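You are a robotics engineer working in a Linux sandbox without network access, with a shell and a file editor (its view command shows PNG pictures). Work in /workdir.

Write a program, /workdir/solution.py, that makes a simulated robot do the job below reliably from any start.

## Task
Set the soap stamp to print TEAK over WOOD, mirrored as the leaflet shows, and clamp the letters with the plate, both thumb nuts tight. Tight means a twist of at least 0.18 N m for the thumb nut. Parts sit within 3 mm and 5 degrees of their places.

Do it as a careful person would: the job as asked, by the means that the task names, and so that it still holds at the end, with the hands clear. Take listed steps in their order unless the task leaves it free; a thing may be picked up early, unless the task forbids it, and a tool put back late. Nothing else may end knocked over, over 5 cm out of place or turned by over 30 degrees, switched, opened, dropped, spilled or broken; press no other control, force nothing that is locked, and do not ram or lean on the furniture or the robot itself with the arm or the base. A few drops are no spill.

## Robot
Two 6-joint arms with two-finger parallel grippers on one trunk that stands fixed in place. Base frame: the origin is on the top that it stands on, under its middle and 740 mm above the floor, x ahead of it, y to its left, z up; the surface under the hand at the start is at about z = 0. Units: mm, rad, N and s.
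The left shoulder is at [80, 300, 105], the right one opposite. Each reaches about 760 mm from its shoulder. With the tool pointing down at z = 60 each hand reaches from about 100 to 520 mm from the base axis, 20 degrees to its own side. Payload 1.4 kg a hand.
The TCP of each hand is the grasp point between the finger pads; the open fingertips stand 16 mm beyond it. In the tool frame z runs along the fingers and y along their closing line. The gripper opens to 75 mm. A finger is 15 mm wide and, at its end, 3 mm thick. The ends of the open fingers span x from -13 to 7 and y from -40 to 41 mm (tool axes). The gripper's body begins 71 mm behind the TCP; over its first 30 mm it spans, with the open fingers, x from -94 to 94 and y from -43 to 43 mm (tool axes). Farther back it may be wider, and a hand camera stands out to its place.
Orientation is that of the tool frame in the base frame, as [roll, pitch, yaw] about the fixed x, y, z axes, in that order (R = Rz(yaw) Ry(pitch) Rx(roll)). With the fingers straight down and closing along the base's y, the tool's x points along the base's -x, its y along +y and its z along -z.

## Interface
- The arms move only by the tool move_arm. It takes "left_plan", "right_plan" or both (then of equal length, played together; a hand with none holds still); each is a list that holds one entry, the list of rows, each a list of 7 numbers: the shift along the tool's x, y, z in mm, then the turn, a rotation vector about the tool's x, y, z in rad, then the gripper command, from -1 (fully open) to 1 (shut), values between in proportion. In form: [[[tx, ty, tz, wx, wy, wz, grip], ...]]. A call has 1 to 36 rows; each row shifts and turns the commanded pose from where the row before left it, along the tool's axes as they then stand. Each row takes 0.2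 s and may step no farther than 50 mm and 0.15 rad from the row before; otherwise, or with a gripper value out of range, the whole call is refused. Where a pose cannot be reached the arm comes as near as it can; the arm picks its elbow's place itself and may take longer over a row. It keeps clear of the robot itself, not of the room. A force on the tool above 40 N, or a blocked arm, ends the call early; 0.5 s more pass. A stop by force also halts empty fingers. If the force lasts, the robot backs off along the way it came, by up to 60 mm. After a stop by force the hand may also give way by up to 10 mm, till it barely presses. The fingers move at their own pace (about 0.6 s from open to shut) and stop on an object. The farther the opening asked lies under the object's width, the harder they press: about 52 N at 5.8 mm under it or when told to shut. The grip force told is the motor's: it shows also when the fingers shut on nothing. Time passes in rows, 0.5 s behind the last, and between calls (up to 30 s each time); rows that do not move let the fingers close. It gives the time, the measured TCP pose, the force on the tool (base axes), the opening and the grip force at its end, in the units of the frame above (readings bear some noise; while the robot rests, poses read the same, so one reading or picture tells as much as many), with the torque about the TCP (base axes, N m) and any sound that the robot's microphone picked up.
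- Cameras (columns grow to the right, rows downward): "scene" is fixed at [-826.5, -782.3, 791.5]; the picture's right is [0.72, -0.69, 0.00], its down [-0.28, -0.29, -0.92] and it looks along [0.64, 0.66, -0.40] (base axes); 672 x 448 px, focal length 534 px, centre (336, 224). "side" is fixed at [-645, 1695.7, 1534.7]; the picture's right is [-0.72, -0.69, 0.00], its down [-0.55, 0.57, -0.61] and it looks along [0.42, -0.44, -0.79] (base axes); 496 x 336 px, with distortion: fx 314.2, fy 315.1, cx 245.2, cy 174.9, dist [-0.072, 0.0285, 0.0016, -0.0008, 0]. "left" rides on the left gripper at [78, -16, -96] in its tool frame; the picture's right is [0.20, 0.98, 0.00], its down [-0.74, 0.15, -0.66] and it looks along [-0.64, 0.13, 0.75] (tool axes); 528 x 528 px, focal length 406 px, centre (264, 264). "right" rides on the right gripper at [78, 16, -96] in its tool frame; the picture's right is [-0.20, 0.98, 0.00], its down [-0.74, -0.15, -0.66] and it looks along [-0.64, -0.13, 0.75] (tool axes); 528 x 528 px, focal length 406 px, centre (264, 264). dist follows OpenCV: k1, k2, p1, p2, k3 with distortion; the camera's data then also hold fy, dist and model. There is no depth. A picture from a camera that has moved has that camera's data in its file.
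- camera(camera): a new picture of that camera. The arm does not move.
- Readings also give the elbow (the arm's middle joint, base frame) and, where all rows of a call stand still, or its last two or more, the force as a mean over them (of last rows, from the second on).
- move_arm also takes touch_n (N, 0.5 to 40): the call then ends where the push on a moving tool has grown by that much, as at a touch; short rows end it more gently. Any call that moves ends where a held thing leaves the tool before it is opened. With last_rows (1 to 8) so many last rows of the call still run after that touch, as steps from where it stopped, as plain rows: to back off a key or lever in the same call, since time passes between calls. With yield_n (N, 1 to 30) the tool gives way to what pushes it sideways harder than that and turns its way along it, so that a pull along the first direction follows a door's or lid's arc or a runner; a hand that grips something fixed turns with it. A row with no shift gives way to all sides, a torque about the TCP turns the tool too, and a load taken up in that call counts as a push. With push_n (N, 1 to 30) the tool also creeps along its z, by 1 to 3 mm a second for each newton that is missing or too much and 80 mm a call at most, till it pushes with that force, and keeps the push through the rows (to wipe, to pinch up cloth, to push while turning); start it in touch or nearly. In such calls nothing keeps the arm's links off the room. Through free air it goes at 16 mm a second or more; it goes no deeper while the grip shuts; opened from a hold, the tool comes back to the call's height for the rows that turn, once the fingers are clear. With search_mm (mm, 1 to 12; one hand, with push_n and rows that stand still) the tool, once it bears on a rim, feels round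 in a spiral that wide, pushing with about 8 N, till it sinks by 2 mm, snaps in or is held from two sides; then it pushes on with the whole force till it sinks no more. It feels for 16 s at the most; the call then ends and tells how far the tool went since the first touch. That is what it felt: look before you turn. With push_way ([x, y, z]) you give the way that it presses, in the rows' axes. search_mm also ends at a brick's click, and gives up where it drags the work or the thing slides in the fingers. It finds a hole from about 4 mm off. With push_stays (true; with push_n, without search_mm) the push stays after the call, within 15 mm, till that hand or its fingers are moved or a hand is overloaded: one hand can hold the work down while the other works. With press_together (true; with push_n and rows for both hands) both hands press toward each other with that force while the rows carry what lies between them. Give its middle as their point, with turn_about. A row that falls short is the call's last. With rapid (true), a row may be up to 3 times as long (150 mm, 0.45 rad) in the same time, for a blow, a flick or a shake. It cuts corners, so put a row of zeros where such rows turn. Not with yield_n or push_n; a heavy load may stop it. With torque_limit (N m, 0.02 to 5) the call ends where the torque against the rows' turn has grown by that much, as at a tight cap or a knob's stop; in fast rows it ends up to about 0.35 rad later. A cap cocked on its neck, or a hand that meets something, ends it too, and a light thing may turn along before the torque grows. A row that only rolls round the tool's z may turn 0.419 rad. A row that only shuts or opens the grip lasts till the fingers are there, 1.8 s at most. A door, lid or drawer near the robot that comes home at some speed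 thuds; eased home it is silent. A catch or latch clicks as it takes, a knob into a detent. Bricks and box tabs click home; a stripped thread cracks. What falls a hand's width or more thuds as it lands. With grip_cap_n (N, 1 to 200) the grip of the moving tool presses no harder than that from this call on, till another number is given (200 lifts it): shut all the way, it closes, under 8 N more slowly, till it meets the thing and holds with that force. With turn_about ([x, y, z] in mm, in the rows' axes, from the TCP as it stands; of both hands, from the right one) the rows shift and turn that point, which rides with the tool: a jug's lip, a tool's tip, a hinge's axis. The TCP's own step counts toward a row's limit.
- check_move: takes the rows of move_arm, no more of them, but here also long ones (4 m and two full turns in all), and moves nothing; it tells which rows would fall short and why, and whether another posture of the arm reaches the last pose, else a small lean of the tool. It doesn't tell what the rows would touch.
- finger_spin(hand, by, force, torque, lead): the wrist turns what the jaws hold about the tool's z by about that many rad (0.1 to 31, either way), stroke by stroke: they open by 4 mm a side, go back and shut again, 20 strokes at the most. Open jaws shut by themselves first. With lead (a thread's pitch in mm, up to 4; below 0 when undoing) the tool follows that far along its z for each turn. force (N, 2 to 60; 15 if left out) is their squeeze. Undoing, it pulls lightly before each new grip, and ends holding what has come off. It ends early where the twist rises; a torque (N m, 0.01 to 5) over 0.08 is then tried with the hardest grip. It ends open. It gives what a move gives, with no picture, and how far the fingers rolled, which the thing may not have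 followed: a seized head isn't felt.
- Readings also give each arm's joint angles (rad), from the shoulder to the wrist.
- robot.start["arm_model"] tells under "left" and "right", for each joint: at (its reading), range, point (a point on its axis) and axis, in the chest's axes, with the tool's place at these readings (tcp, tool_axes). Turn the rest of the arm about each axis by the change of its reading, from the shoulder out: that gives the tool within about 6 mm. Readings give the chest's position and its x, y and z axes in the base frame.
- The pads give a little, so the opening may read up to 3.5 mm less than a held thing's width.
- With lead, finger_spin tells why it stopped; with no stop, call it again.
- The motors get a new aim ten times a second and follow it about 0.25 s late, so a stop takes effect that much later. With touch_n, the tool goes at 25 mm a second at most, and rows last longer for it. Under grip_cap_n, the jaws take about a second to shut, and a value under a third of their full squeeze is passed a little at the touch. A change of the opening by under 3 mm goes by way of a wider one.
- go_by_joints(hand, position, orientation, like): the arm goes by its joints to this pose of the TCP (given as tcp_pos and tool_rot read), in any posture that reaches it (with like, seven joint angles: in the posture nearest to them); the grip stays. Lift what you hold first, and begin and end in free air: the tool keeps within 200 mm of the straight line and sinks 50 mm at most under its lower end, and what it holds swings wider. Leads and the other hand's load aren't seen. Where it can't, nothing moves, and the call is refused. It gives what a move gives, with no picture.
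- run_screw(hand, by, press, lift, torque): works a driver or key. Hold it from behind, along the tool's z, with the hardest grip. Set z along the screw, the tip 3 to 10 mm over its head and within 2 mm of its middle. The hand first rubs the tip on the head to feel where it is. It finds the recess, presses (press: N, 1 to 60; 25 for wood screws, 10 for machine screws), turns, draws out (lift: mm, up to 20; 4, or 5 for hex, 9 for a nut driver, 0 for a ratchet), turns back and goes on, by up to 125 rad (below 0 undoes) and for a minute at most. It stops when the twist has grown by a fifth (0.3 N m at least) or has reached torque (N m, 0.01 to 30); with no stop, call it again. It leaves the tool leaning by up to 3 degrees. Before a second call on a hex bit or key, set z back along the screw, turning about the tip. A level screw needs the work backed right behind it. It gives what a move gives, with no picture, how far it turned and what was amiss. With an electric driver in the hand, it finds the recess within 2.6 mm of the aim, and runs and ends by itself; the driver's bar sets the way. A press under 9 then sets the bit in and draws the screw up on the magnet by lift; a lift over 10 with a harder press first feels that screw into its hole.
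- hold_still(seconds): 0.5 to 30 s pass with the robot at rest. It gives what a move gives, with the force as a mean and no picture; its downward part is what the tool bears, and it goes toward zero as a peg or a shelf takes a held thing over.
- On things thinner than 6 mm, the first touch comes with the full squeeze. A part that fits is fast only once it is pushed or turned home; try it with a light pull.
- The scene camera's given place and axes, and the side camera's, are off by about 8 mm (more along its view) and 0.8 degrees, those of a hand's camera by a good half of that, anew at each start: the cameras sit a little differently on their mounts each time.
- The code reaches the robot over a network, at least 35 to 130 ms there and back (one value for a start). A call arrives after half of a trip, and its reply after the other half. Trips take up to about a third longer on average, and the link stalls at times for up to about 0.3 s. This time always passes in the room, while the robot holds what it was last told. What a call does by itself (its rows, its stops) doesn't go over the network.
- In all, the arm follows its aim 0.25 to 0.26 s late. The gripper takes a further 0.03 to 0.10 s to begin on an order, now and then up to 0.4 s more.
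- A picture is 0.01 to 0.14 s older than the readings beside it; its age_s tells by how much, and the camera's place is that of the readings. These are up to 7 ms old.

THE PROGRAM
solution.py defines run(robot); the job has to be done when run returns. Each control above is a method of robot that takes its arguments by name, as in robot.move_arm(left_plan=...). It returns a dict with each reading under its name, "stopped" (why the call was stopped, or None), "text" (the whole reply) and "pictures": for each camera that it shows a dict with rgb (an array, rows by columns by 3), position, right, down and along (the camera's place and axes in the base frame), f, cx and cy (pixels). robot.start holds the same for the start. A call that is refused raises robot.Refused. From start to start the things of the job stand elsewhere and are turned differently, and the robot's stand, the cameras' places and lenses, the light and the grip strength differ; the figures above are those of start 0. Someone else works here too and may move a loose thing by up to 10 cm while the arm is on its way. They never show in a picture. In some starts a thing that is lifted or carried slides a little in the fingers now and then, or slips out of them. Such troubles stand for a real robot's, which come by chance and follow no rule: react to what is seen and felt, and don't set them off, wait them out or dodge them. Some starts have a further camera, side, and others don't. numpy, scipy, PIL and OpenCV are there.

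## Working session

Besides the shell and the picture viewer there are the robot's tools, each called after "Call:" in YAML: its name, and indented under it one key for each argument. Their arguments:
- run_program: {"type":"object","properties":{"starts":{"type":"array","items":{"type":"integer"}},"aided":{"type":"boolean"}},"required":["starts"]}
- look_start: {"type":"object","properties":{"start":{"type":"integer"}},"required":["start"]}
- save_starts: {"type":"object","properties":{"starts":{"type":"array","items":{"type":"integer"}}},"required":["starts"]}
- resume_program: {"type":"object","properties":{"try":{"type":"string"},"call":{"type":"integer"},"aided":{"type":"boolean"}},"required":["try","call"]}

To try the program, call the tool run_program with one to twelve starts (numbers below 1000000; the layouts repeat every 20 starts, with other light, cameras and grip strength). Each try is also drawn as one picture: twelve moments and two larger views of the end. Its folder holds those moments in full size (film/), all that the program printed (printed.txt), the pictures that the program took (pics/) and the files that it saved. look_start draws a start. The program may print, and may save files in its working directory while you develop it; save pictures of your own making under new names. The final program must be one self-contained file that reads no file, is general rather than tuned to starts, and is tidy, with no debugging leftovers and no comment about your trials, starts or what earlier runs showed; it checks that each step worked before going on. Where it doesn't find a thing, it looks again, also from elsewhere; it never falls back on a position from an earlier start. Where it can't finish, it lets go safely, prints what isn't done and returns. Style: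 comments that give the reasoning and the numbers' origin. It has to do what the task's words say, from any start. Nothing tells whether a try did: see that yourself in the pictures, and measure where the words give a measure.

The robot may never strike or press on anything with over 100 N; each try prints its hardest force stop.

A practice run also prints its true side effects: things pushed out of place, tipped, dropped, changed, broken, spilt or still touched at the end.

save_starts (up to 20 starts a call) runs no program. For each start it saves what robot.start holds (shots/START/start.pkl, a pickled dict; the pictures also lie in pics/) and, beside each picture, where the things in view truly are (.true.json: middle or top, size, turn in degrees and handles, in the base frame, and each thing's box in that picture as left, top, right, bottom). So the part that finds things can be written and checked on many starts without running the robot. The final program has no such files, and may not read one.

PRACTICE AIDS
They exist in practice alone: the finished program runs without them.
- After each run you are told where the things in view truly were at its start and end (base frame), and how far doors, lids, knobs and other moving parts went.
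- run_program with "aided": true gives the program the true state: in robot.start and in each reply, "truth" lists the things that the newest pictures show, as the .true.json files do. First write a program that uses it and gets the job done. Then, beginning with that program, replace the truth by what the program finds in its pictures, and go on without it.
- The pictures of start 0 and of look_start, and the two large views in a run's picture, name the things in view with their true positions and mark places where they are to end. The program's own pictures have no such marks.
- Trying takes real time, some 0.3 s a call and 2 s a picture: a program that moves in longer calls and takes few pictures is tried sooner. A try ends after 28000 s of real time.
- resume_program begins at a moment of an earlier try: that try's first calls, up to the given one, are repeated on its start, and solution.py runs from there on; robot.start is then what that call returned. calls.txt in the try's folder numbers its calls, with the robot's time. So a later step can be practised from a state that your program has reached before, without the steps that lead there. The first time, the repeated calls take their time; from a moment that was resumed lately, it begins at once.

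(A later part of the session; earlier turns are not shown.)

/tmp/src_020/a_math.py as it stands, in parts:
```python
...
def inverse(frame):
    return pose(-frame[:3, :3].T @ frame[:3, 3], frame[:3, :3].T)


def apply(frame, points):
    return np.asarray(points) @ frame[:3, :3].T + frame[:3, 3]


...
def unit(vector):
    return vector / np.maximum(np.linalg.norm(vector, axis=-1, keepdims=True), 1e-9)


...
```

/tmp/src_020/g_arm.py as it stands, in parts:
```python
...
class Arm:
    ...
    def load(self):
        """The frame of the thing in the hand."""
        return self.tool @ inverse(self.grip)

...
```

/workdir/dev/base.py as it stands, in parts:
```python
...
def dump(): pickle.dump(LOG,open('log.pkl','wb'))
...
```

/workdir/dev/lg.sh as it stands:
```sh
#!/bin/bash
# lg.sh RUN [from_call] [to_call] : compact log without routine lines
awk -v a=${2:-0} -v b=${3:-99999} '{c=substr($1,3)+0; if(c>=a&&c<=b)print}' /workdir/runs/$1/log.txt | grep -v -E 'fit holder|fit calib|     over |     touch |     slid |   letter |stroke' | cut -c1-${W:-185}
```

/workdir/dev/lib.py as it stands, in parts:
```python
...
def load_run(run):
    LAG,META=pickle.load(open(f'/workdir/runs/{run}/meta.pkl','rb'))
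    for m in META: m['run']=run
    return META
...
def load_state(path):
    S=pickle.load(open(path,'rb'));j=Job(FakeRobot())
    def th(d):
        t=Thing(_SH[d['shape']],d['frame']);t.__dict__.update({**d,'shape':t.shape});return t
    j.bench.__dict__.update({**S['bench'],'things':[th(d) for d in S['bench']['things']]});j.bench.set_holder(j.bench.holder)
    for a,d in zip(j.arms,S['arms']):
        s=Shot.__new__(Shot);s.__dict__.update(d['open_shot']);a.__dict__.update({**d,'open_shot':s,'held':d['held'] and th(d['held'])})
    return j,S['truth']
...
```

```bash
cd /workdir; W=175 dev/lg.sh 024_start138 140 190 | grep -v "slip?"; echo; W=175 dev/lg.sh 024_start124 385 440 | grep -v "slip?" | head -50
```

```text
[c141 p46 t322]   take E 1.90 w5.6 [-1.06 -1.45 -1.12] [ 0.    0.   -1.15] | true  e  d=[ 0.3  1.1 -2.1] yaw -101.0 tilt 0
[c143 p47 t325]   take E 2.13 w6.0 [-3.19 -1.87  0.23] [0.   0.   0.77] | true  e  d=[ 0.3  3.2 -0.8] yaw -101.0 tilt 0
[c145 p47 t329]   grip w 13.1 miss [ 0.02 -0.1  -0.59] [-0.05  0.   -0.39] f [-1.1  0.1 -0.6]
[c147 p48 t330]   fit hold58 0.27 13 [ 0.46  0.08 -4.75] [-0.24  0.1  -0.17]
[c147 p48 t330]   fit hold 0.86 32 [ 1.34 -0.25  0.84] [-0.15 -0.1  -0.46]
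[c148 p48 t333] move_arm stop: stopped in row 10 (left hand): the held thing left the tool; the commanded pose is now the measured one | stopped in row 10 (left hand): the hel
[c148 p48 t333] SETBACK stopped in row 10 (left hand): the held thing left the tool; the commanded pose is now the measured one
[c155 p51 t352] PLAN brass K 0.04 w4.5 [533. 288.  11.] yaw 167 tilt 92 | true  e  d=[ 1.2  2.2 -0.4] yaw 168.0 tilt 96
[c155 p51 t352]      left relay 23.0 -2.5 [0. 0. 0.] grip [ -0.  -13.   23.5] z [ 0.    0.88 -0.47] joints [  5.  24. 105.  24. 116.  84.] cpu 63
[c157 p52 t362]   take A 0.05 w4.4 [-0.41  2.84  1.15] [ 5.47  0.99 -1.17] | true  e  d=[0.4 1.2 0.6] yaw 168.0 tilt 96
[c159 p53 t365]   take E 0.29 w4.3 [ 0.1  -3.33  3.13] [-5.13 -0.77  3.1 ] | true  e  d=[ 0.  -0.8  1.2] yaw 168.0 tilt 96
[c159 p53 t365] SETBACK there is no room for the fingers
[c159 p53 t365] PLAN brass E 0.29 w4.3 [531. 285.  12.] yaw 167 tilt 96 | true  e  d=[ 0.  -0.8  1.2] yaw 168.0 tilt 96
[c159 p53 t365]      left relay 23.0 -2.5 [0. 0. 0.] grip [ -0.  -12.2   9.5] z [0.   0.82 0.57] joints [  -7.   29.   97.   38.   55. -109.] cpu 69
[c161 p54 t378]   take E 0.29 w3.6 [ 0.86  2.8  -2.54] [ 0.02 -0.14  0.52] | true  e  d=[ 1.   1.9 -1.3] yaw 168.0 tilt 96
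[c163 p55 t380]   take E 0.29 w3.9 [ 0.71  1.73 -2.08] [-0.44  1.54 -0.22] | true  e  d=[ 0.2  1.5 -0.8] yaw 168.0 tilt 96
[c164 p55 t382]   grip w 23.2 miss [-0.46 -4.32  1.68] [ 0.99 -0.18 -0.45] f [1.8 0.3 1.8]
[c166 p55 t384] SETBACK the fingers did not close on it
[c166 p55 t384] PLAN brass E 0.29 w3.9 [532. 287.  10.] yaw 165 tilt 97 | true  e  d=[-3.8  1.5  1.2] yaw 161.0 tilt 97
[c166 p55 t384]      left relay 23.0 -2.5 [0. 0. 0.] grip [ -0.  -14.8  14.4] z [0.   0.99 0.1 ] joints [  6.  23. 107.  23.  88. -96.] cpu 74
[c168 p56 t391]   take E 0.29 w3.7 [-4.98  3.26 -0.52] [  3.41   7.96 -27.05] | true  e  d=[-0.3  1.7  1.2] yaw 161.0 tilt 97
[c168 p56 t391] SETBACK it lies otherwise than it seemed to
[c168 p56 t391] PLAN brass E 0.29 w3.7 [535. 287.  10.] yaw 161 tilt 96 | true  e  d=[-0.3  1.7  1.2] yaw 161.0 tilt 97
[c171 p57 t399] SETBACK no hand can take it
[c171 p57 t399] PLAN brass E 0.29 w3.0 [536. 287.  10.] yaw 161 tilt 96 | true  e  d=[0.4 1.3 1. ] yaw 161.0 tilt 97
[c173 p58 t411] SETBACK no hand can take it
[c173 p58 t411] PLAN brass E 0.29 w3.3 [535. 286.  10.] yaw 160 tilt 96 | true  e  d=[-0.1  0.7  0.8] yaw 161.0 tilt 97
[c175 p59 t420] SETBACK no hand can take it
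[c175 p59 t420] PLAN brass E 0.29 w3.1 [536. 284.   9.] yaw 160 tilt 96 | true  e  d=[ 0.4 -1.1  0.3] yaw 161.0 tilt 97
[c177 p60 t428] SETBACK no hand can take it
[c177 p60 t428] PLAN brass E 0.28 w2.3 [537. 284.  10.] yaw 161 tilt 96 | true  e  d=[ 1.8 -1.   1. ] yaw 161.0 tilt 97
[c179 p61 t436] SETBACK no hand can take it
[c179 p61 t436] PLAN brass E 0.28 w4.0 [537. 286.   8.] yaw 161 tilt 96 | true  e  d=[ 1.4  1.1 -0.7] yaw 161.0 tilt 97
[c181 p62 t446] SETBACK no hand can take it
[c181 p62 t446] PLAN brass E 0.28 w3.9 [536. 286.  10.] yaw 159 tilt 96 | true  e  d=[0.4 0.8 1.1] yaw 161.0 tilt 97
[c183 p63 t455] SETBACK no hand can take it
[c183 p63 t455] PLAN brass E 0.28 w4.3 [537. 286.   9.] yaw 160 tilt 96 | true  e  d=[ 1.2  0.7 -0.3] yaw 161.0 tilt 97
[c185 p64 t464] SETBACK no hand can take it
[c186 p64 t470] END real 817 cpu 112

[c387 p86 t862]   LAG right [1.76 1.46 8.96] [ 1.12 -0.55 -0.5 ] [-0.8 -0.3 10.2]
[c387 p86 t862]     down [-2.81  1.5   0.43] f [ 0.37 -0.74 10.2 ]
[c389 p86 t868] SETBACK it does not go into its pocket
[c391 p87 t872]   fit hold 0.85 46 [ 0.02 -0.04 -0.16] [ 0.17 -0.68  0.1 ]
[c392 p87 t874]   down at [321. -30.  43.] dz 1.42 f [ 1.5  0.9 11.6]
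[c395 p87 t878] PLAN brass O 0.95 w6.3 [464.  27.  24.] yaw 87 tilt 0 | true  o  d=[ 2.4  3.7 -1.9] yaw -93.0 tilt 0
[c395 p87 t878]      left direct 28.0 1.2 [0. 0. 0.] grip [10.  -0.  35.2] z [-0.28  0.   -0.96] joints [ 32.  50.  52.  73.  74. -61.] cpu 77
[c398 p88 t890]   take O 1.09 w4.7 [-2.99  0.77  1.46] [-0.    0.    0.88] | true  o  d=[ 1.5  0.8 -0.4] yaw -93.0 tilt 0
[c400 p89 t893]   take O 1.20 w5.9 [-3.45  0.64  1.12] [-0.    0.    0.92] | true  o  d=[ 1.6  0.3 -0.8] yaw -93.0 tilt 0
[c402 p89 t895]   grip w 13.3 miss [1.04 0.08 0.55] [ 0.02  0.21 -0.03] f [1.2 0.1 0.1]
[c404 p90 t896]   fit hold58 0.27 16 [ 0.66  0.27 -5.32] [ 0.63  0.4  -0.55]
[c404 p90 t896]   fit hold 0.86 36 [-0.05  0.44  0.51] [ 0.32  0.27 -0.36]
[c406 p91 t900]   fit hold 0.95 19 [-0.21 -0.    0.16] [ 0.2  -0.09  0.29]
[c410 p91 t911]     down [ 1.69  0.12 -9.48] f [-0.47 -0.85  5.39]
[c411 p91 t915]     straight [ 1.79  0.03 -8.91] f [-2.15 -2.58  5.18]
[c416 p92 t920] PLAN brass O 0.48 w2.0 [321. -30.  26.] yaw -45 tilt 0 | true  o  d=[ 3.  -2.3  0.4] yaw 137.0 tilt 0
[c416 p92 t920]      left direct 28.0 1.2 [0. 0. 0.] grip [-10.    0.   35.2] z [ 0.28  0.   -0.96] joints [50. 28. 88. 50. 90.  5.] cpu 78
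[c418 p93 t923]   take O 0.75 w3.6 [-3.55  0.76  0.23] [ 0.   -0.    2.49] | true  o  d=[0.9 0.7 0.6] yaw 137.0 tilt 0
[c423 p95 t930] SETBACK it is not where it was
[c423 p95 t930] PLAN brass O 0.98 w3.5 [319. -27.  27.] yaw -46 tilt 0 | true  o  d=[1.  1.6 0.6] yaw 137.0 tilt 0
[c423 p95 t930]      right direct 28.0 1.2 [0. 0. 0.] grip [ 0.3 -0.  34.4] z [-0.41  0.   -0.91] joints [ 43.  25.  91.  64.  65. -92.] cpu 80
[c426 p96 t942]   take O 1.08 w4.3 [-0.15 -2.02 -0.83] [0.   0.   0.79] | true  o  d=[-0.5  0.3 -0.2] yaw 137.0 tilt 0
[c428 p97 t944]   take O 1.04 w4.6 [-5.3  -1.53 -3.81] [0.   0.   1.64] | true  o  d=[-3.8  4.3 -3.2] yaw 137.0 tilt 0
[c430 p98 t946]   take O 1.00 w5.1 [-6.05 -1.29 -4.7 ] [ 0.   -0.    2.12] | true  o  d=[-4.2  5.  -4.1] yaw 137.0 tilt 0
[c432 p98 t948]   grip w 12.9 miss [ 0.76 -0.6  -0.02] [0.03 0.08 0.13] f [ 0.1 -0.4  0.9]
[c434 p99 t950]   fit hold58 0.54 33 [-1.04  1.05 -3.66] [ 0.37 -0.75  0.07]
[c434 p99 t950]   fit hold 0.64 38 [ 3.05  0.07 -0.12] [-0.35 -2.38  0.24]
[c434 p99 t950] SETBACK there is no free way
[c434 p99 t950] SETBACK there is no free way
[c434 p99 t950] SETBACK there is no free way
[c434 p99 t950] SETBACK there is no free way
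[c434 p99 t950] SETBACK there is no free way
[c434 p99 t950] SETBACK there is no free way
[c434 p99 t950] SETBACK there is no free way
[c434 p99 t950] SETBACK there is no free way
[c434 p99 t950] SETBACK there is no free way
[c434 p99 t950] SETBACK there is no free way
[c434 p99 t950] SETBACK there is no free way
[c438 p99 t963] END real 1732 cpu 84
```

```bash
cd /workdir; ls runs/024_start138/pics | tail -12 | tr '\n' ' '; python3 dev/ov.py 024_start138 53 55 57 61 g=0.8 w=520 cols=2; cp pics/m.png pics/m1.png; python3 dev/ov.py 024_start124 93 94 96 97 98 99 g=0.8 w=440 cols=3
```

```text
209_left.json 209_left.png 211_left.json 211_left.png 213_left.json 213_left.png 216_left.json 216_left.png 218_left.json 218_left.png 220_left.json 220_left.png 
```

View /workdir/pics/m1.png

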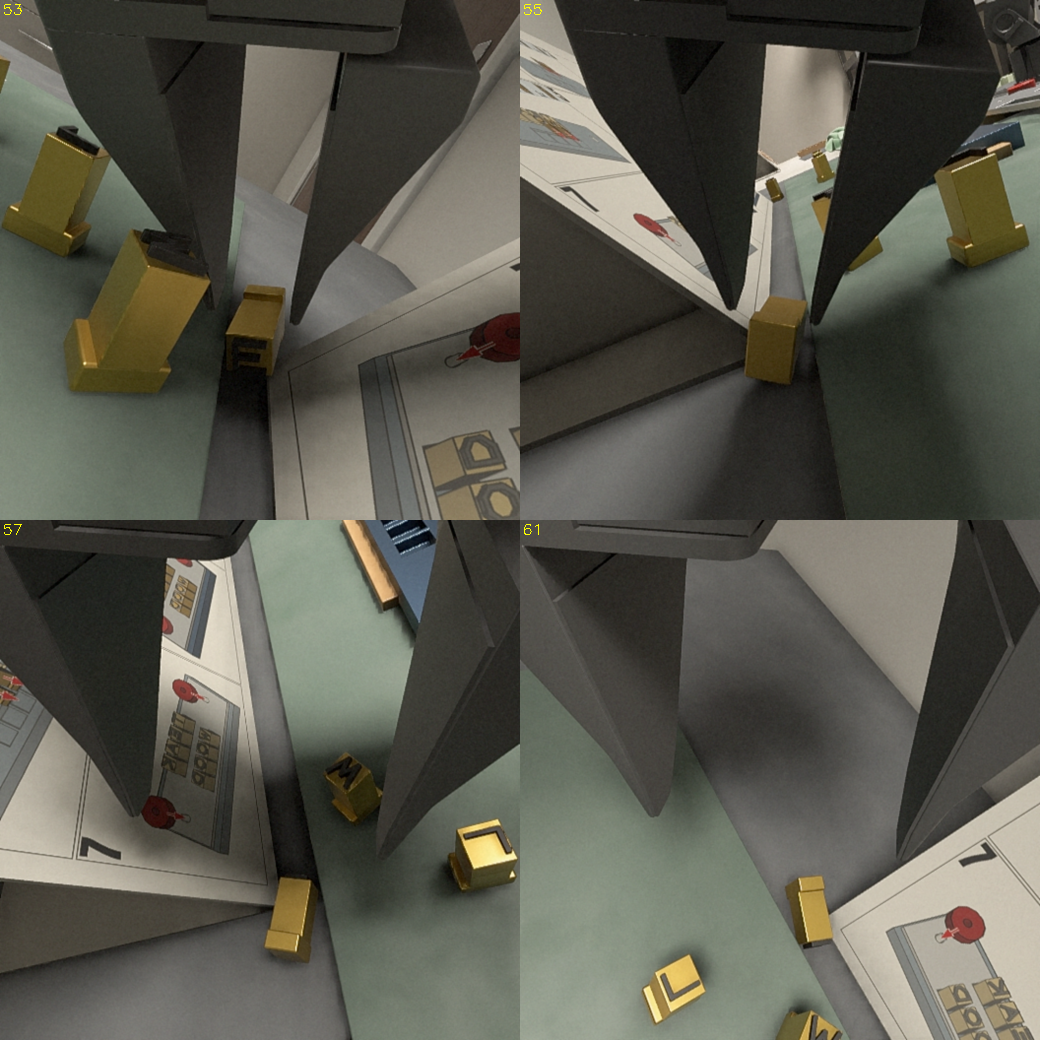

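View /workdir/pics/m.png

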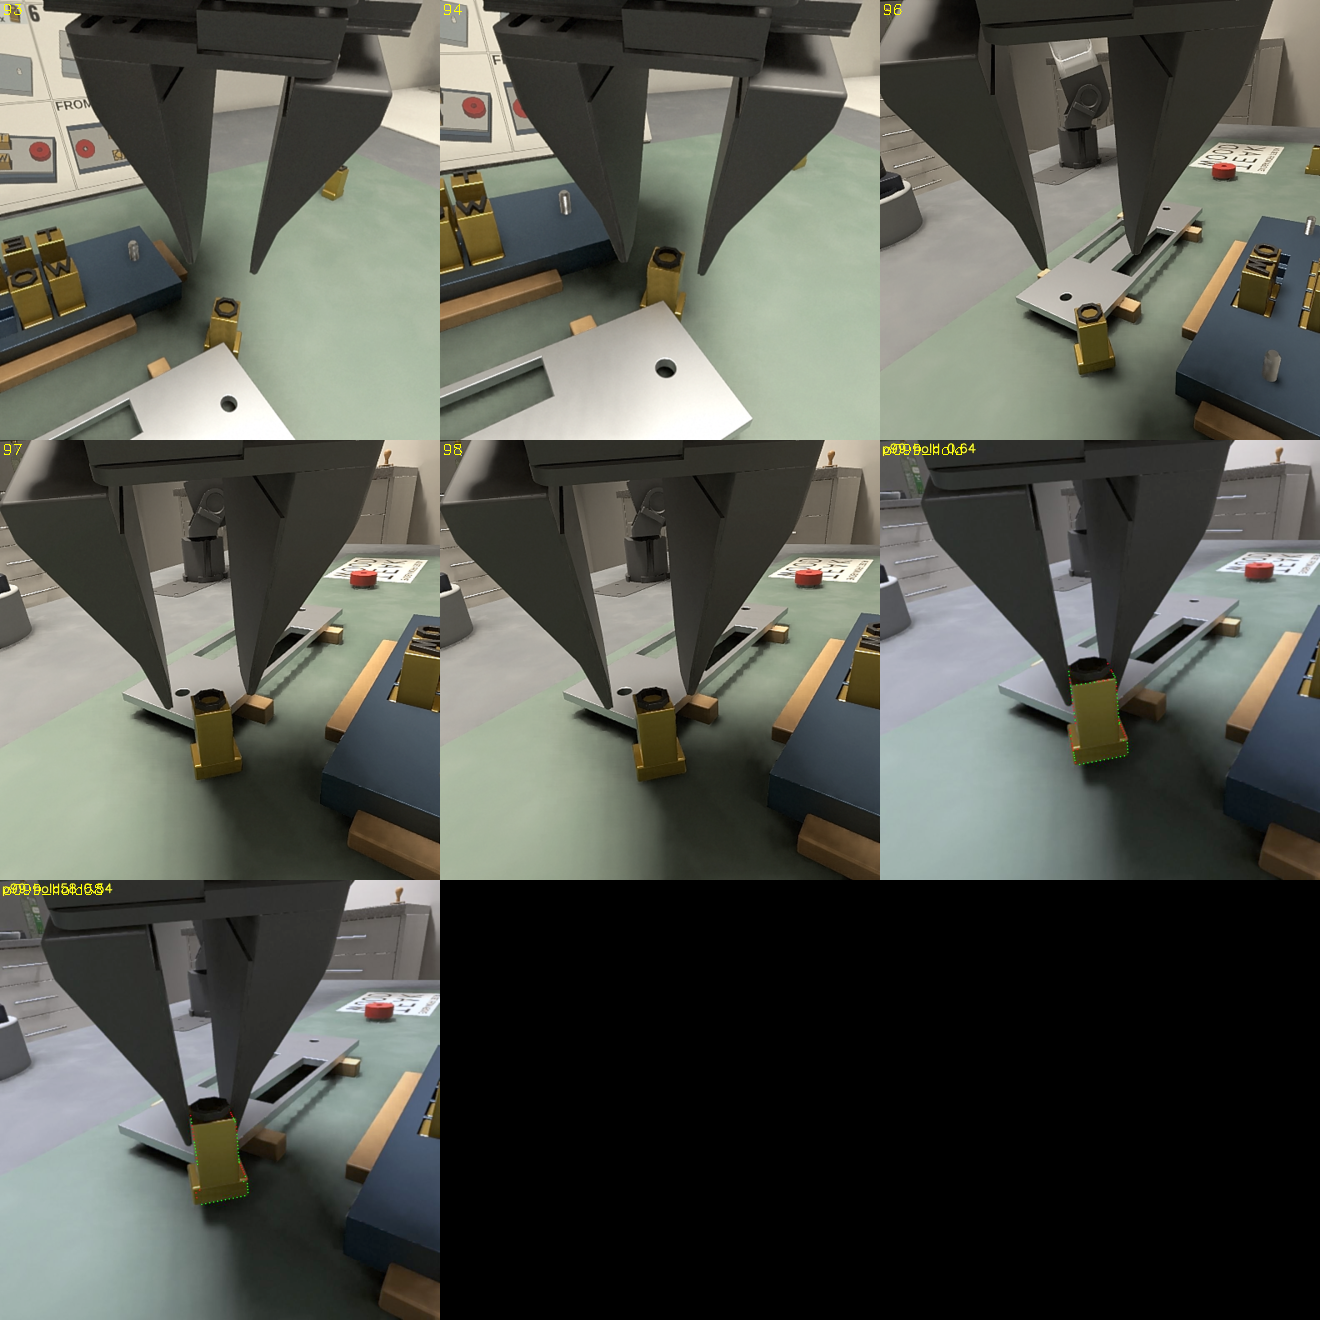

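```bash
cd /workdir; f(){ awk -v a=$2 -v b=$3 '{c=substr($1,3)+0; if(c>=a&&c<=b)print}' runs/024_start$1/log.txt | grep -v "slip?\|LAG\|fit hold[0-9]" | sed -E 's/ t[0-9]+\]/]/' | cut -c1-140; echo; }; f 120 310 345; f 135 88 122;
```

```text
[c311 p86]   take O 0.92 w4.8 [-2.54  0.77 -1.16] [-0.    0.    0.26] | true  o  d=[-0.   1.2 -2.3] yaw 145.0 tilt 0
[c313 p86]   grip w 13.2 miss [-0.62  0.24  0.15] [-0.07  0.08  0.08] f [1.9 0.5 1.7]
[c315 p87]   fit hold 0.84 48 [0.92 0.16 0.48] [ 0.53 -1.02 -0.29]
[c317 p88]   fit hold 0.87 13 [ 0.13 -0.08  0.04] [-0.01 -0.39  0.07]
[c317 p88]   fit holder 0.74 91 [-3.05  0.31  1.53] [-0.88 -0.04  0.39]
[c318 p88]     over [2.28 3.86 4.9 ] f [-1.11 -1.78 -1.03]
[c319 p88]     touch [ 3.41  4.1  -3.38] f [-0.5   0.39  1.11]
[c320 p88]     slid [ 3.34  1.93 -4.  ] f [ 2.61  2.   -1.07]
[c321 p88]     down [  3.1    1.3  -10.81] f [-0.31 -1.68 -1.13]
[c322 p88]     straight [  2.54   1.21 -11.29] f [-0.71 -1.74  2.97]
[c327 p89]   fit holder 0.82 62 [-0.89  0.94  0.09] [-0.15 -0.11  0.16]
[c327 p89]    letter O 0.1 0.4
[c330 p90]   fit holder 0.80 101 [-0.57  0.88  1.02] [-0.23  0.19  0.21]
[c330 p90]    letter O 0.09 0.55
[c330 p90] SETBACK it does not stand right in its pocket
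[c330 p90] PLAN brass O 0.92 w2.0 [379. -18.  38.] yaw -90 tilt 0 | true  o  d=[-2. -1.  2.] yaw 90.0 tilt 10
[c330 p90]      right direct 28.0 1.2 [0. 0. 0.] grip [-2.5  0.  35.7] z [-0.14  0.   -0.99] joints [ 44.  38.  67.  68.  86. -48.] cpu 79
[c335 p90]   grip w 12.8 miss [-0.15  0.73  0.59] [-0.18 -0.02  0.1 ] f [1.3 1.6 1. ]
[c337 p91]   fit hold 0.72 43 [-0.98  0.74 -4.85] [-0.84 -0.22  0.7 ]
[c339 p92]   fit hold 0.89 64 [ 0.69 -0.16 -0.05] [-0.05 -0.98 -0.15]
[c340 p92]   down at [ 469. -118.   50.] dz -1.78 f [2.4 2.5 7.6]

[c89 p35]   grip w 13.2 miss [-0.64  0.18  0.48] [ 0.02 -0.09 -0.06] f [0.7 0.5 0.2]
[c91 p36]   fit hold 0.89 34 [ 0.46 -0.32  0.3 ] [-0.34 -0.53 -0.34]
[c93 p37]   fit hold 1.00 18 [0.25 0.09 0.02] [-0.02 -0.57 -0.03]
[c93 p37]   fit holder 0.96 145 [ 0.57 -0.52  1.13] [ 0.28 -0.43  0.09]
[c94 p37]     over [2.51 3.55 4.01] f [0.7  1.31 0.69]
[c95 p37]     touch [ 2.52  3.88 -3.69] f [-2.69 -1.31  1.23]
[c96 p37]     touch [ 2.51  4.08 -4.09] f [-0.45  2.34  7.79]
[c97 p37]     slid [-1.3  -1.59 -3.28] f [-1.49 -2.81 -0.48]
[c98 p37]     down [ 0.59  0.4  -9.72] f [1.84 1.03 5.48]
[c99 p37]     straight [ 1.15  0.38 -9.07] f [0.43 0.82 4.19]
[c104 p38]   fit holder 1.00 154 [-0.73  0.57 -0.12] [ 0.06 -0.19  0.15]
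[c104 p38]    letter E 0.63 0.75
[c107 p39]   fit holder 0.91 157 [0.08 0.69 0.57] [0.14 0.15 0.13]
[c107 p39]    letter E 0.74 0.79
[c107 p39] SETBACK it does not stand right in its pocket
[c107 p39] PLAN brass E 3.10 w2.0 [402. -39.  38.] yaw -90 tilt 0 | true  e  d=[-0.  0.  4.] yaw -90.0 tilt 0
[c107 p39]      left direct 28.0 1.2 [0. 0. 0.] grip [-10.    0.   35.2] z [ 0.28  0.   -0.96] joints [ 43.  46.  55.  65.  77. -49.] cpu 50
[c111 p39]   grip w 13.2 miss [ 0.43 -0.49  1.41] [ 0.28  0.25 -0.11] f [-0.7 -0.2  0.4]
[c113 p40]   fit hold 0.71 25 [-1.52  0.19 -1.17] [-0.63 -2.08  0.28]
[c115 p41]   fit hold 0.85 39 [-0.1  -0.18  0.12] [ 0.01 -1.11 -0.74]
[c116 p41]   down at [463.  28.  46.] dz 1.09 f [0.1 0.2 8.2]
[c122 p42] PLAN brass E 1.80 w4.8 [473.  30.  24.] yaw 15 tilt 0 | true  e  d=[ 1.6  1.5 -1.9] yaw 15.0 tilt 0
[c122 p42]      left direct 28.0 1.2 [0. 0. 0.] grip [-10.    0.   35.2] z [ 0.28  0.   -0.96] joints [ 34.  50.  51.  66. 100.  45.] cpu 53
```

```bash
cd /workdir; f(){ awk -v a=$2 -v b=$3 '{c=substr($1,3)+0; if(c>=a&&c<=b)print}' runs/024_start$1/log.txt | grep -v "slip?\|LAG\|fit hold[0-9]" | sed -E 's/ t[0-9]+\]/]/' | cut -c1-130; echo; }; f 124 310 352; f 134 268 300
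```

```text
[c311 p80]     slid [ 1.39 -0.03 -6.88] f [2.18 1.44 2.  ]
[c312 p80]     eased [ 1.29 -0.1  -6.68] f [ 3.91 -0.53  1.  ]
[c313 p80]     down [ 1.5  -0.09 -8.76] f [ 0.9   0.22 14.  ]
[c317 p81]   fit hold 0.84 42 [ 0.39 -0.01  0.42] [ 0.32  0.4  -0.16]
[c317 p81]   fit holder 0.69 43 [-1.43  0.05  0.15] [ 0.09 -0.06 -0.37]
[c318 p81]     over [3.52 3.64 4.08] f [ 1.32 -1.08 -0.6 ]
[c319 p81]     touch [ 4.14  3.16 -4.59] f [-0.1 -0.   0.7]
[c320 p81]     touch [ 3.99  2.43 -6.2 ] f [-1.93  1.67  4.6 ]
[c321 p81]     slid [ 2.21  0.29 -5.27] f [ 3.41 -0.64 -0.1 ]
[c322 p81]     down [ 2.36  0.68 -7.98] f [ 0.41  0.32 11.7 ]
[c324 p81]     slid [ 2.07  0.34 -6.49] f [ 4.2  -0.12  1.5 ]
[c325 p81]     eased [ 2.07  0.27 -6.19] f [0.36 2.61 2.2 ]
[c326 p81]     down [ 2.23  0.   -7.84] f [ 1.83 -0.85 10.8 ]
[c330 p82]   fit hold 0.79 37 [ 0.5  -0.11  0.36] [ 0.04  0.08 -0.16]
[c330 p82]   fit holder 0.87 53 [-1.43  0.04 -0.11] [ 0.12 -0.09 -0.27]
[c331 p82]     over [2.01 3.06 3.9 ] f [-2.2   0.07  2.7 ]
[c332 p82]     touch [2.04 3.39 1.46] f [ 1.65 -2.25 11.  ]
[c333 p82]     slid [-1.98 -0.43  2.99] f [ 3.52 -1.24  2.3 ]
[c334 p82]     eased [-2.18 -0.43  3.29] f [ 2.13 -1.66  0.5 ]
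[c335 p82]     down [-1.37  1.58  1.67] f [-0.27 -0.68 12.7 ]
[c337 p82]     slid [-2.93 -0.82  3.79] f [ 2.81 -0.76 -0.8 ]
[c338 p82]     down [-2.46  1.56  2.07] f [ 0.63 -0.36 12.6 ]
[c342 p83]   fit hold 0.80 36 [-0.33 -0.16 -0.16] [-0.02 -1.88 -0.49]
[c342 p83]   fit holder 0.87 52 [-1.32  0.17 -0.01] [ 0.11 -0.1  -0.3 ]
[c343 p83]     over [1.43 2.95 3.8 ] f [-1.34  2.48  1.2 ]
[c344 p83]     touch [1.69 3.11 1.58] f [-0.87 -0.8  10.4 ]
[c345 p83]     slid [-2.03  0.55  2.95] f [-0.92  1.79  3.1 ]
[c346 p83]     eased [-3.09  0.08  3.05] f [ 2.93 -1.75  0.1 ]
[c347 p83]     down [-2.75  1.6   1.44] f [ 1.93 -0.25 11.8 ]
[c349 p83]     slid [-5.83 -3.87  3.8 ] f [0.2 0.1 0.1]
[c350 p83]     down [-4.57 -1.25  2.08] f [ 1.34 -1.36 11.3 ]

[c271 p80]   fit hold 0.92 23 [-0.18 -0.04  0.24] [ 0.38 -0.15  0.47]
[c271 p80]   fit holder 0.77 99 [-1.19 -0.08  1.85] [-1.   -0.13  0.13]
[c272 p80]     over [3.47 3.72 5.09] f [-0.86 -1.71 -0.53]
[c273 p80]     touch [ 2.09  3.81 -4.09] f [1.08 1.36 3.72]
[c274 p80]     touch [ 2.5   3.86 -4.99] f [-0.67 -0.81  5.59]
[c275 p80]     slid [-0.45  0.22 -4.01] f [-0.01  0.7   0.01]
[c276 p80]     down [-1.15  0.75 -6.26] f [-2.84 -2.1   7.87]
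[c278 p80]     slid [-1.14 -0.14 -4.34] f [2.14 3.12 1.65]
[c279 p80]     eased [-1.14 -0.14 -4.34] f [1.95 2.23 0.93]
[c280 p80]     down [-2.1   0.25 -6.25] f [-2.23 -2.58  7.46]
[c284 p81]   fit hold 1.00 21 [-0.12  0.19 -0.01] [-0.02  0.2   0.03]
[c284 p81]   fit holder 0.61 61 [-0.04 -1.02  1.7 ] [-0.46 -0.06 -0.06]
[c285 p81]     over [3.11 6.96 5.32] f [-0.98 -1.01 -1.71]
[c286 p81]     touch [ 3.09  5.87 -3.92] f [1.4  0.21 3.5 ]
[c287 p81]     touch [ 4.19  6.85 -4.43] f [ 1.31 -0.48  1.59]
[c288 p81]     slid [-0.04 -0.17 -3.43] f [1.88 0.83 1.8 ]
[c289 p81]     eased [-1.15 -1.19 -3.39] f [-1.08 -1.02 -0.91]
[c290 p81]     down [-1.62 -0.26 -5.59] f [-2.03 -2.62  9.08]
[c292 p81]     slid [-2.44 -1.7  -3.23] f [1.22 3.13 0.52]
[c293 p81]     down [-2.48 -1.13 -5.53] f [-2.35 -1.62  7.79]
[c297 p82]   fit hold 1.00 20 [ 0.04 -0.02 -0.01] [ 0.    0.   -0.02]
[c297 p82]   fit holder 0.70 87 [-1.76  1.06  1.81] [-0.81 -0.03  0.46]
[c298 p82]     over [3.37 2.51 5.7 ] f [-0.6 -0.2 -0.5]
[c299 p82]     touch [ 1.09  2.73 -3.86] f [ 1.31 -0.72  2.59]
[c300 p82]     touch [ 1.05  2.64 -4.63] f [1.18 1.51 7.62]
```

```bash
cd /workdir; python3 dev/ov.py 024_start134 80:holder 80:hold 82:holder g=0.7 w=640 cols=3 crop=0,250,1056,1056; cp pics/m.png pics/m1.png; python3 dev/ov.py 024_start120 88:holder 88:hold 89:holder g=0.7 w=640 cols=3 crop=0,250,1056,1056;  cp pics/m.png pics/m2.png; python3 dev/ov.py 024_start124 81:holder 81:hold 82:holder g=0.7 w=640 cols=3 crop=0,250,1056,1056; python3 -c "
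import cv2,numpy as np
cv2.imwrite('pics/m.png',np.vstack([cv2.imread('pics/'+f) for f in ('m1.png','m2.png','m.png')]))"
```

```text
(no output)
```

View /workdir/pics/m.png

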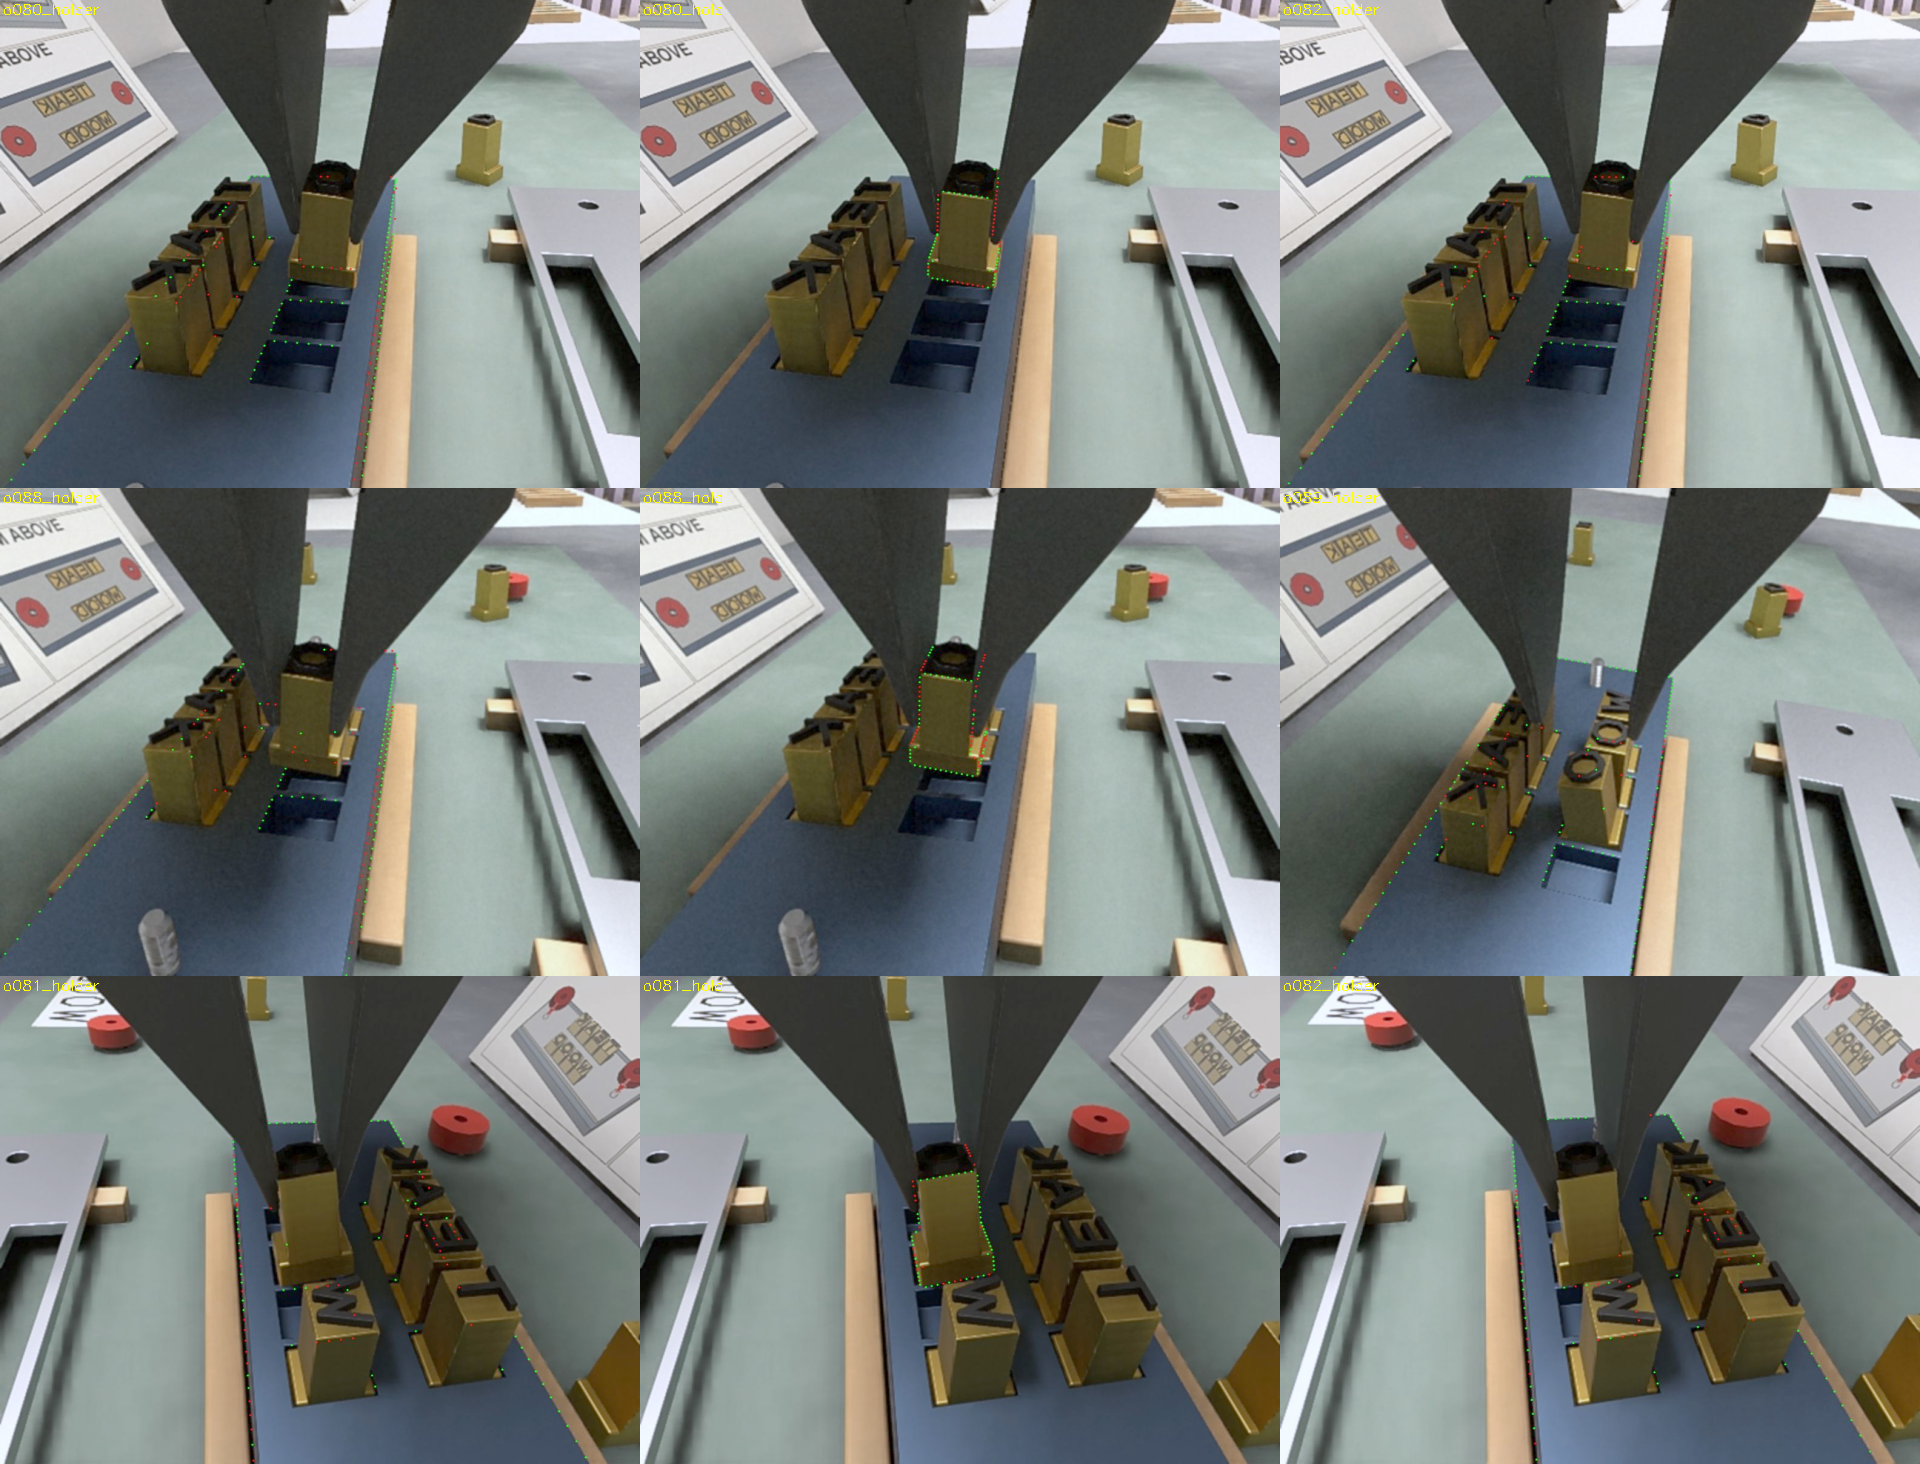

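```bash
cd /workdir; cat > /tmp/t9.py <<'EOF'
def dbg(*a):pass
exec(open('/workdir/dev/lib.py').read())
import glob,re
np.set_printoptions(precision=2,suppress=True,linewidth=160)
def vec(s): return np.array([float(x) for x in s.split()])
rows=[]
for d in sorted(glob.glob('/workdir/runs/02[2-4]_*')):
    try: j,_=load_state(d+'/state_survey.pkl');M={m['pic']:m for m in load_run(d.split('/')[-1])}
    except Exception: continue
    H=j.bench.holder;fit=None
    for l in open(d+'/log.txt'):
        p=re.match(r'\[c\d+ p(\d+)',l)
        if not p: continue
        p=int(p.group(1));v=re.findall(r'\[([-\d. e+]+)\]',l)
        if 'fit holder' in l: fit=np.r_[float(l.split('holder')[1].split()[0]),vec(v[0]),vec(v[1])]
        if '   down [' in l: down=vec(v[0])
        if ' over [' in l: tch=[]
        if ' touch [' in l: tch.append(np.r_[vec(v[0]),vec(v[1])[2]])
        if 'straight' in l and p in M:
            m=M[p];load=m['camera']@m['hand']@inverse(m['grip']);at=apply(inverse(H),load[:3,3]);eye=apply(inverse(H),m['camera'][:3,3])
            s=np.array([1,-np.sign(at[1]),1]);ray=unit(eye-at*(1,1,0))*s
            f=fit.copy();f[1:4]*=s
            rows.append(np.r_[vec(v[0]),vec(v[1])[2],ray,f,down,tch[-1]])
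R=np.array(rows);print(len(R));pickle.dump(R,open('/tmp/R.pkl','wb'))
print('mean',R[:,:3].mean(0),'sd',R[:,:3].std(0))
z=R[:,2]+0.1*R[:,3];z-=z.mean()
for i,n in ((0,'x'),(1,'y')):
    k=R[:,4+i]/R[:,6]
    A=np.c_[np.ones(len(R)),k*z,k];c=np.linalg.lstsq(A,R[:,i],rcond=None)[0];print(n,'coef',c,'sd',R[:,i].std().round(2),(R[:,i]-A@c).std().round(2))
    A=np.c_[np.ones(len(R)),R[:,8+i],k];c=np.linalg.lstsq(A,R[:,i],rcond=None)[0];print(n,' vs holder fit',c,(R[:,i]-A@c).std().round(2),'sd fit',R[:,8+i].std().round(2))
A=np.c_[np.ones(len(R)),R[:,10]];c=np.linalg.lstsq(A,z,rcond=None)[0];print('z vs fit z',c,z.std(),(z-A@c).std(),R[:,10].mean(),R[:,10].std())
print(np.percentile(R[:,:3],[1,5,25,50,75,95,99],axis=0))
EOF
python3 /tmp/t9.py
```

```text
291
mean [ 1.02  0.74 -8.68] sd [1.15 0.89 1.57]
x coef [ 0.96  0.49 -0.29] sd 1.15 0.98
x  vs holder fit [ 0.93 -0.36 -0.26] 1.05 sd fit 1.1
y coef [ 0.69  0.97 -0.52] sd 0.89 0.74
y  vs holder fit [ 0.86 -0.2   0.28] 0.86 sd fit 0.98
z vs fit z [ 0.16 -0.46] 1.6004029740689074 1.546980733629624 0.3383505154639175 0.8822655315743676
[[ -1.88  -1.45 -12.  ]
 [ -0.94  -0.7  -11.42]
 [  0.26   0.16  -9.68]
 [  1.02   0.77  -8.67]
 [  1.9    1.35  -7.71]
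 [  2.65   2.19  -6.1 ]
 [  3.28   2.68  -4.66]]
```

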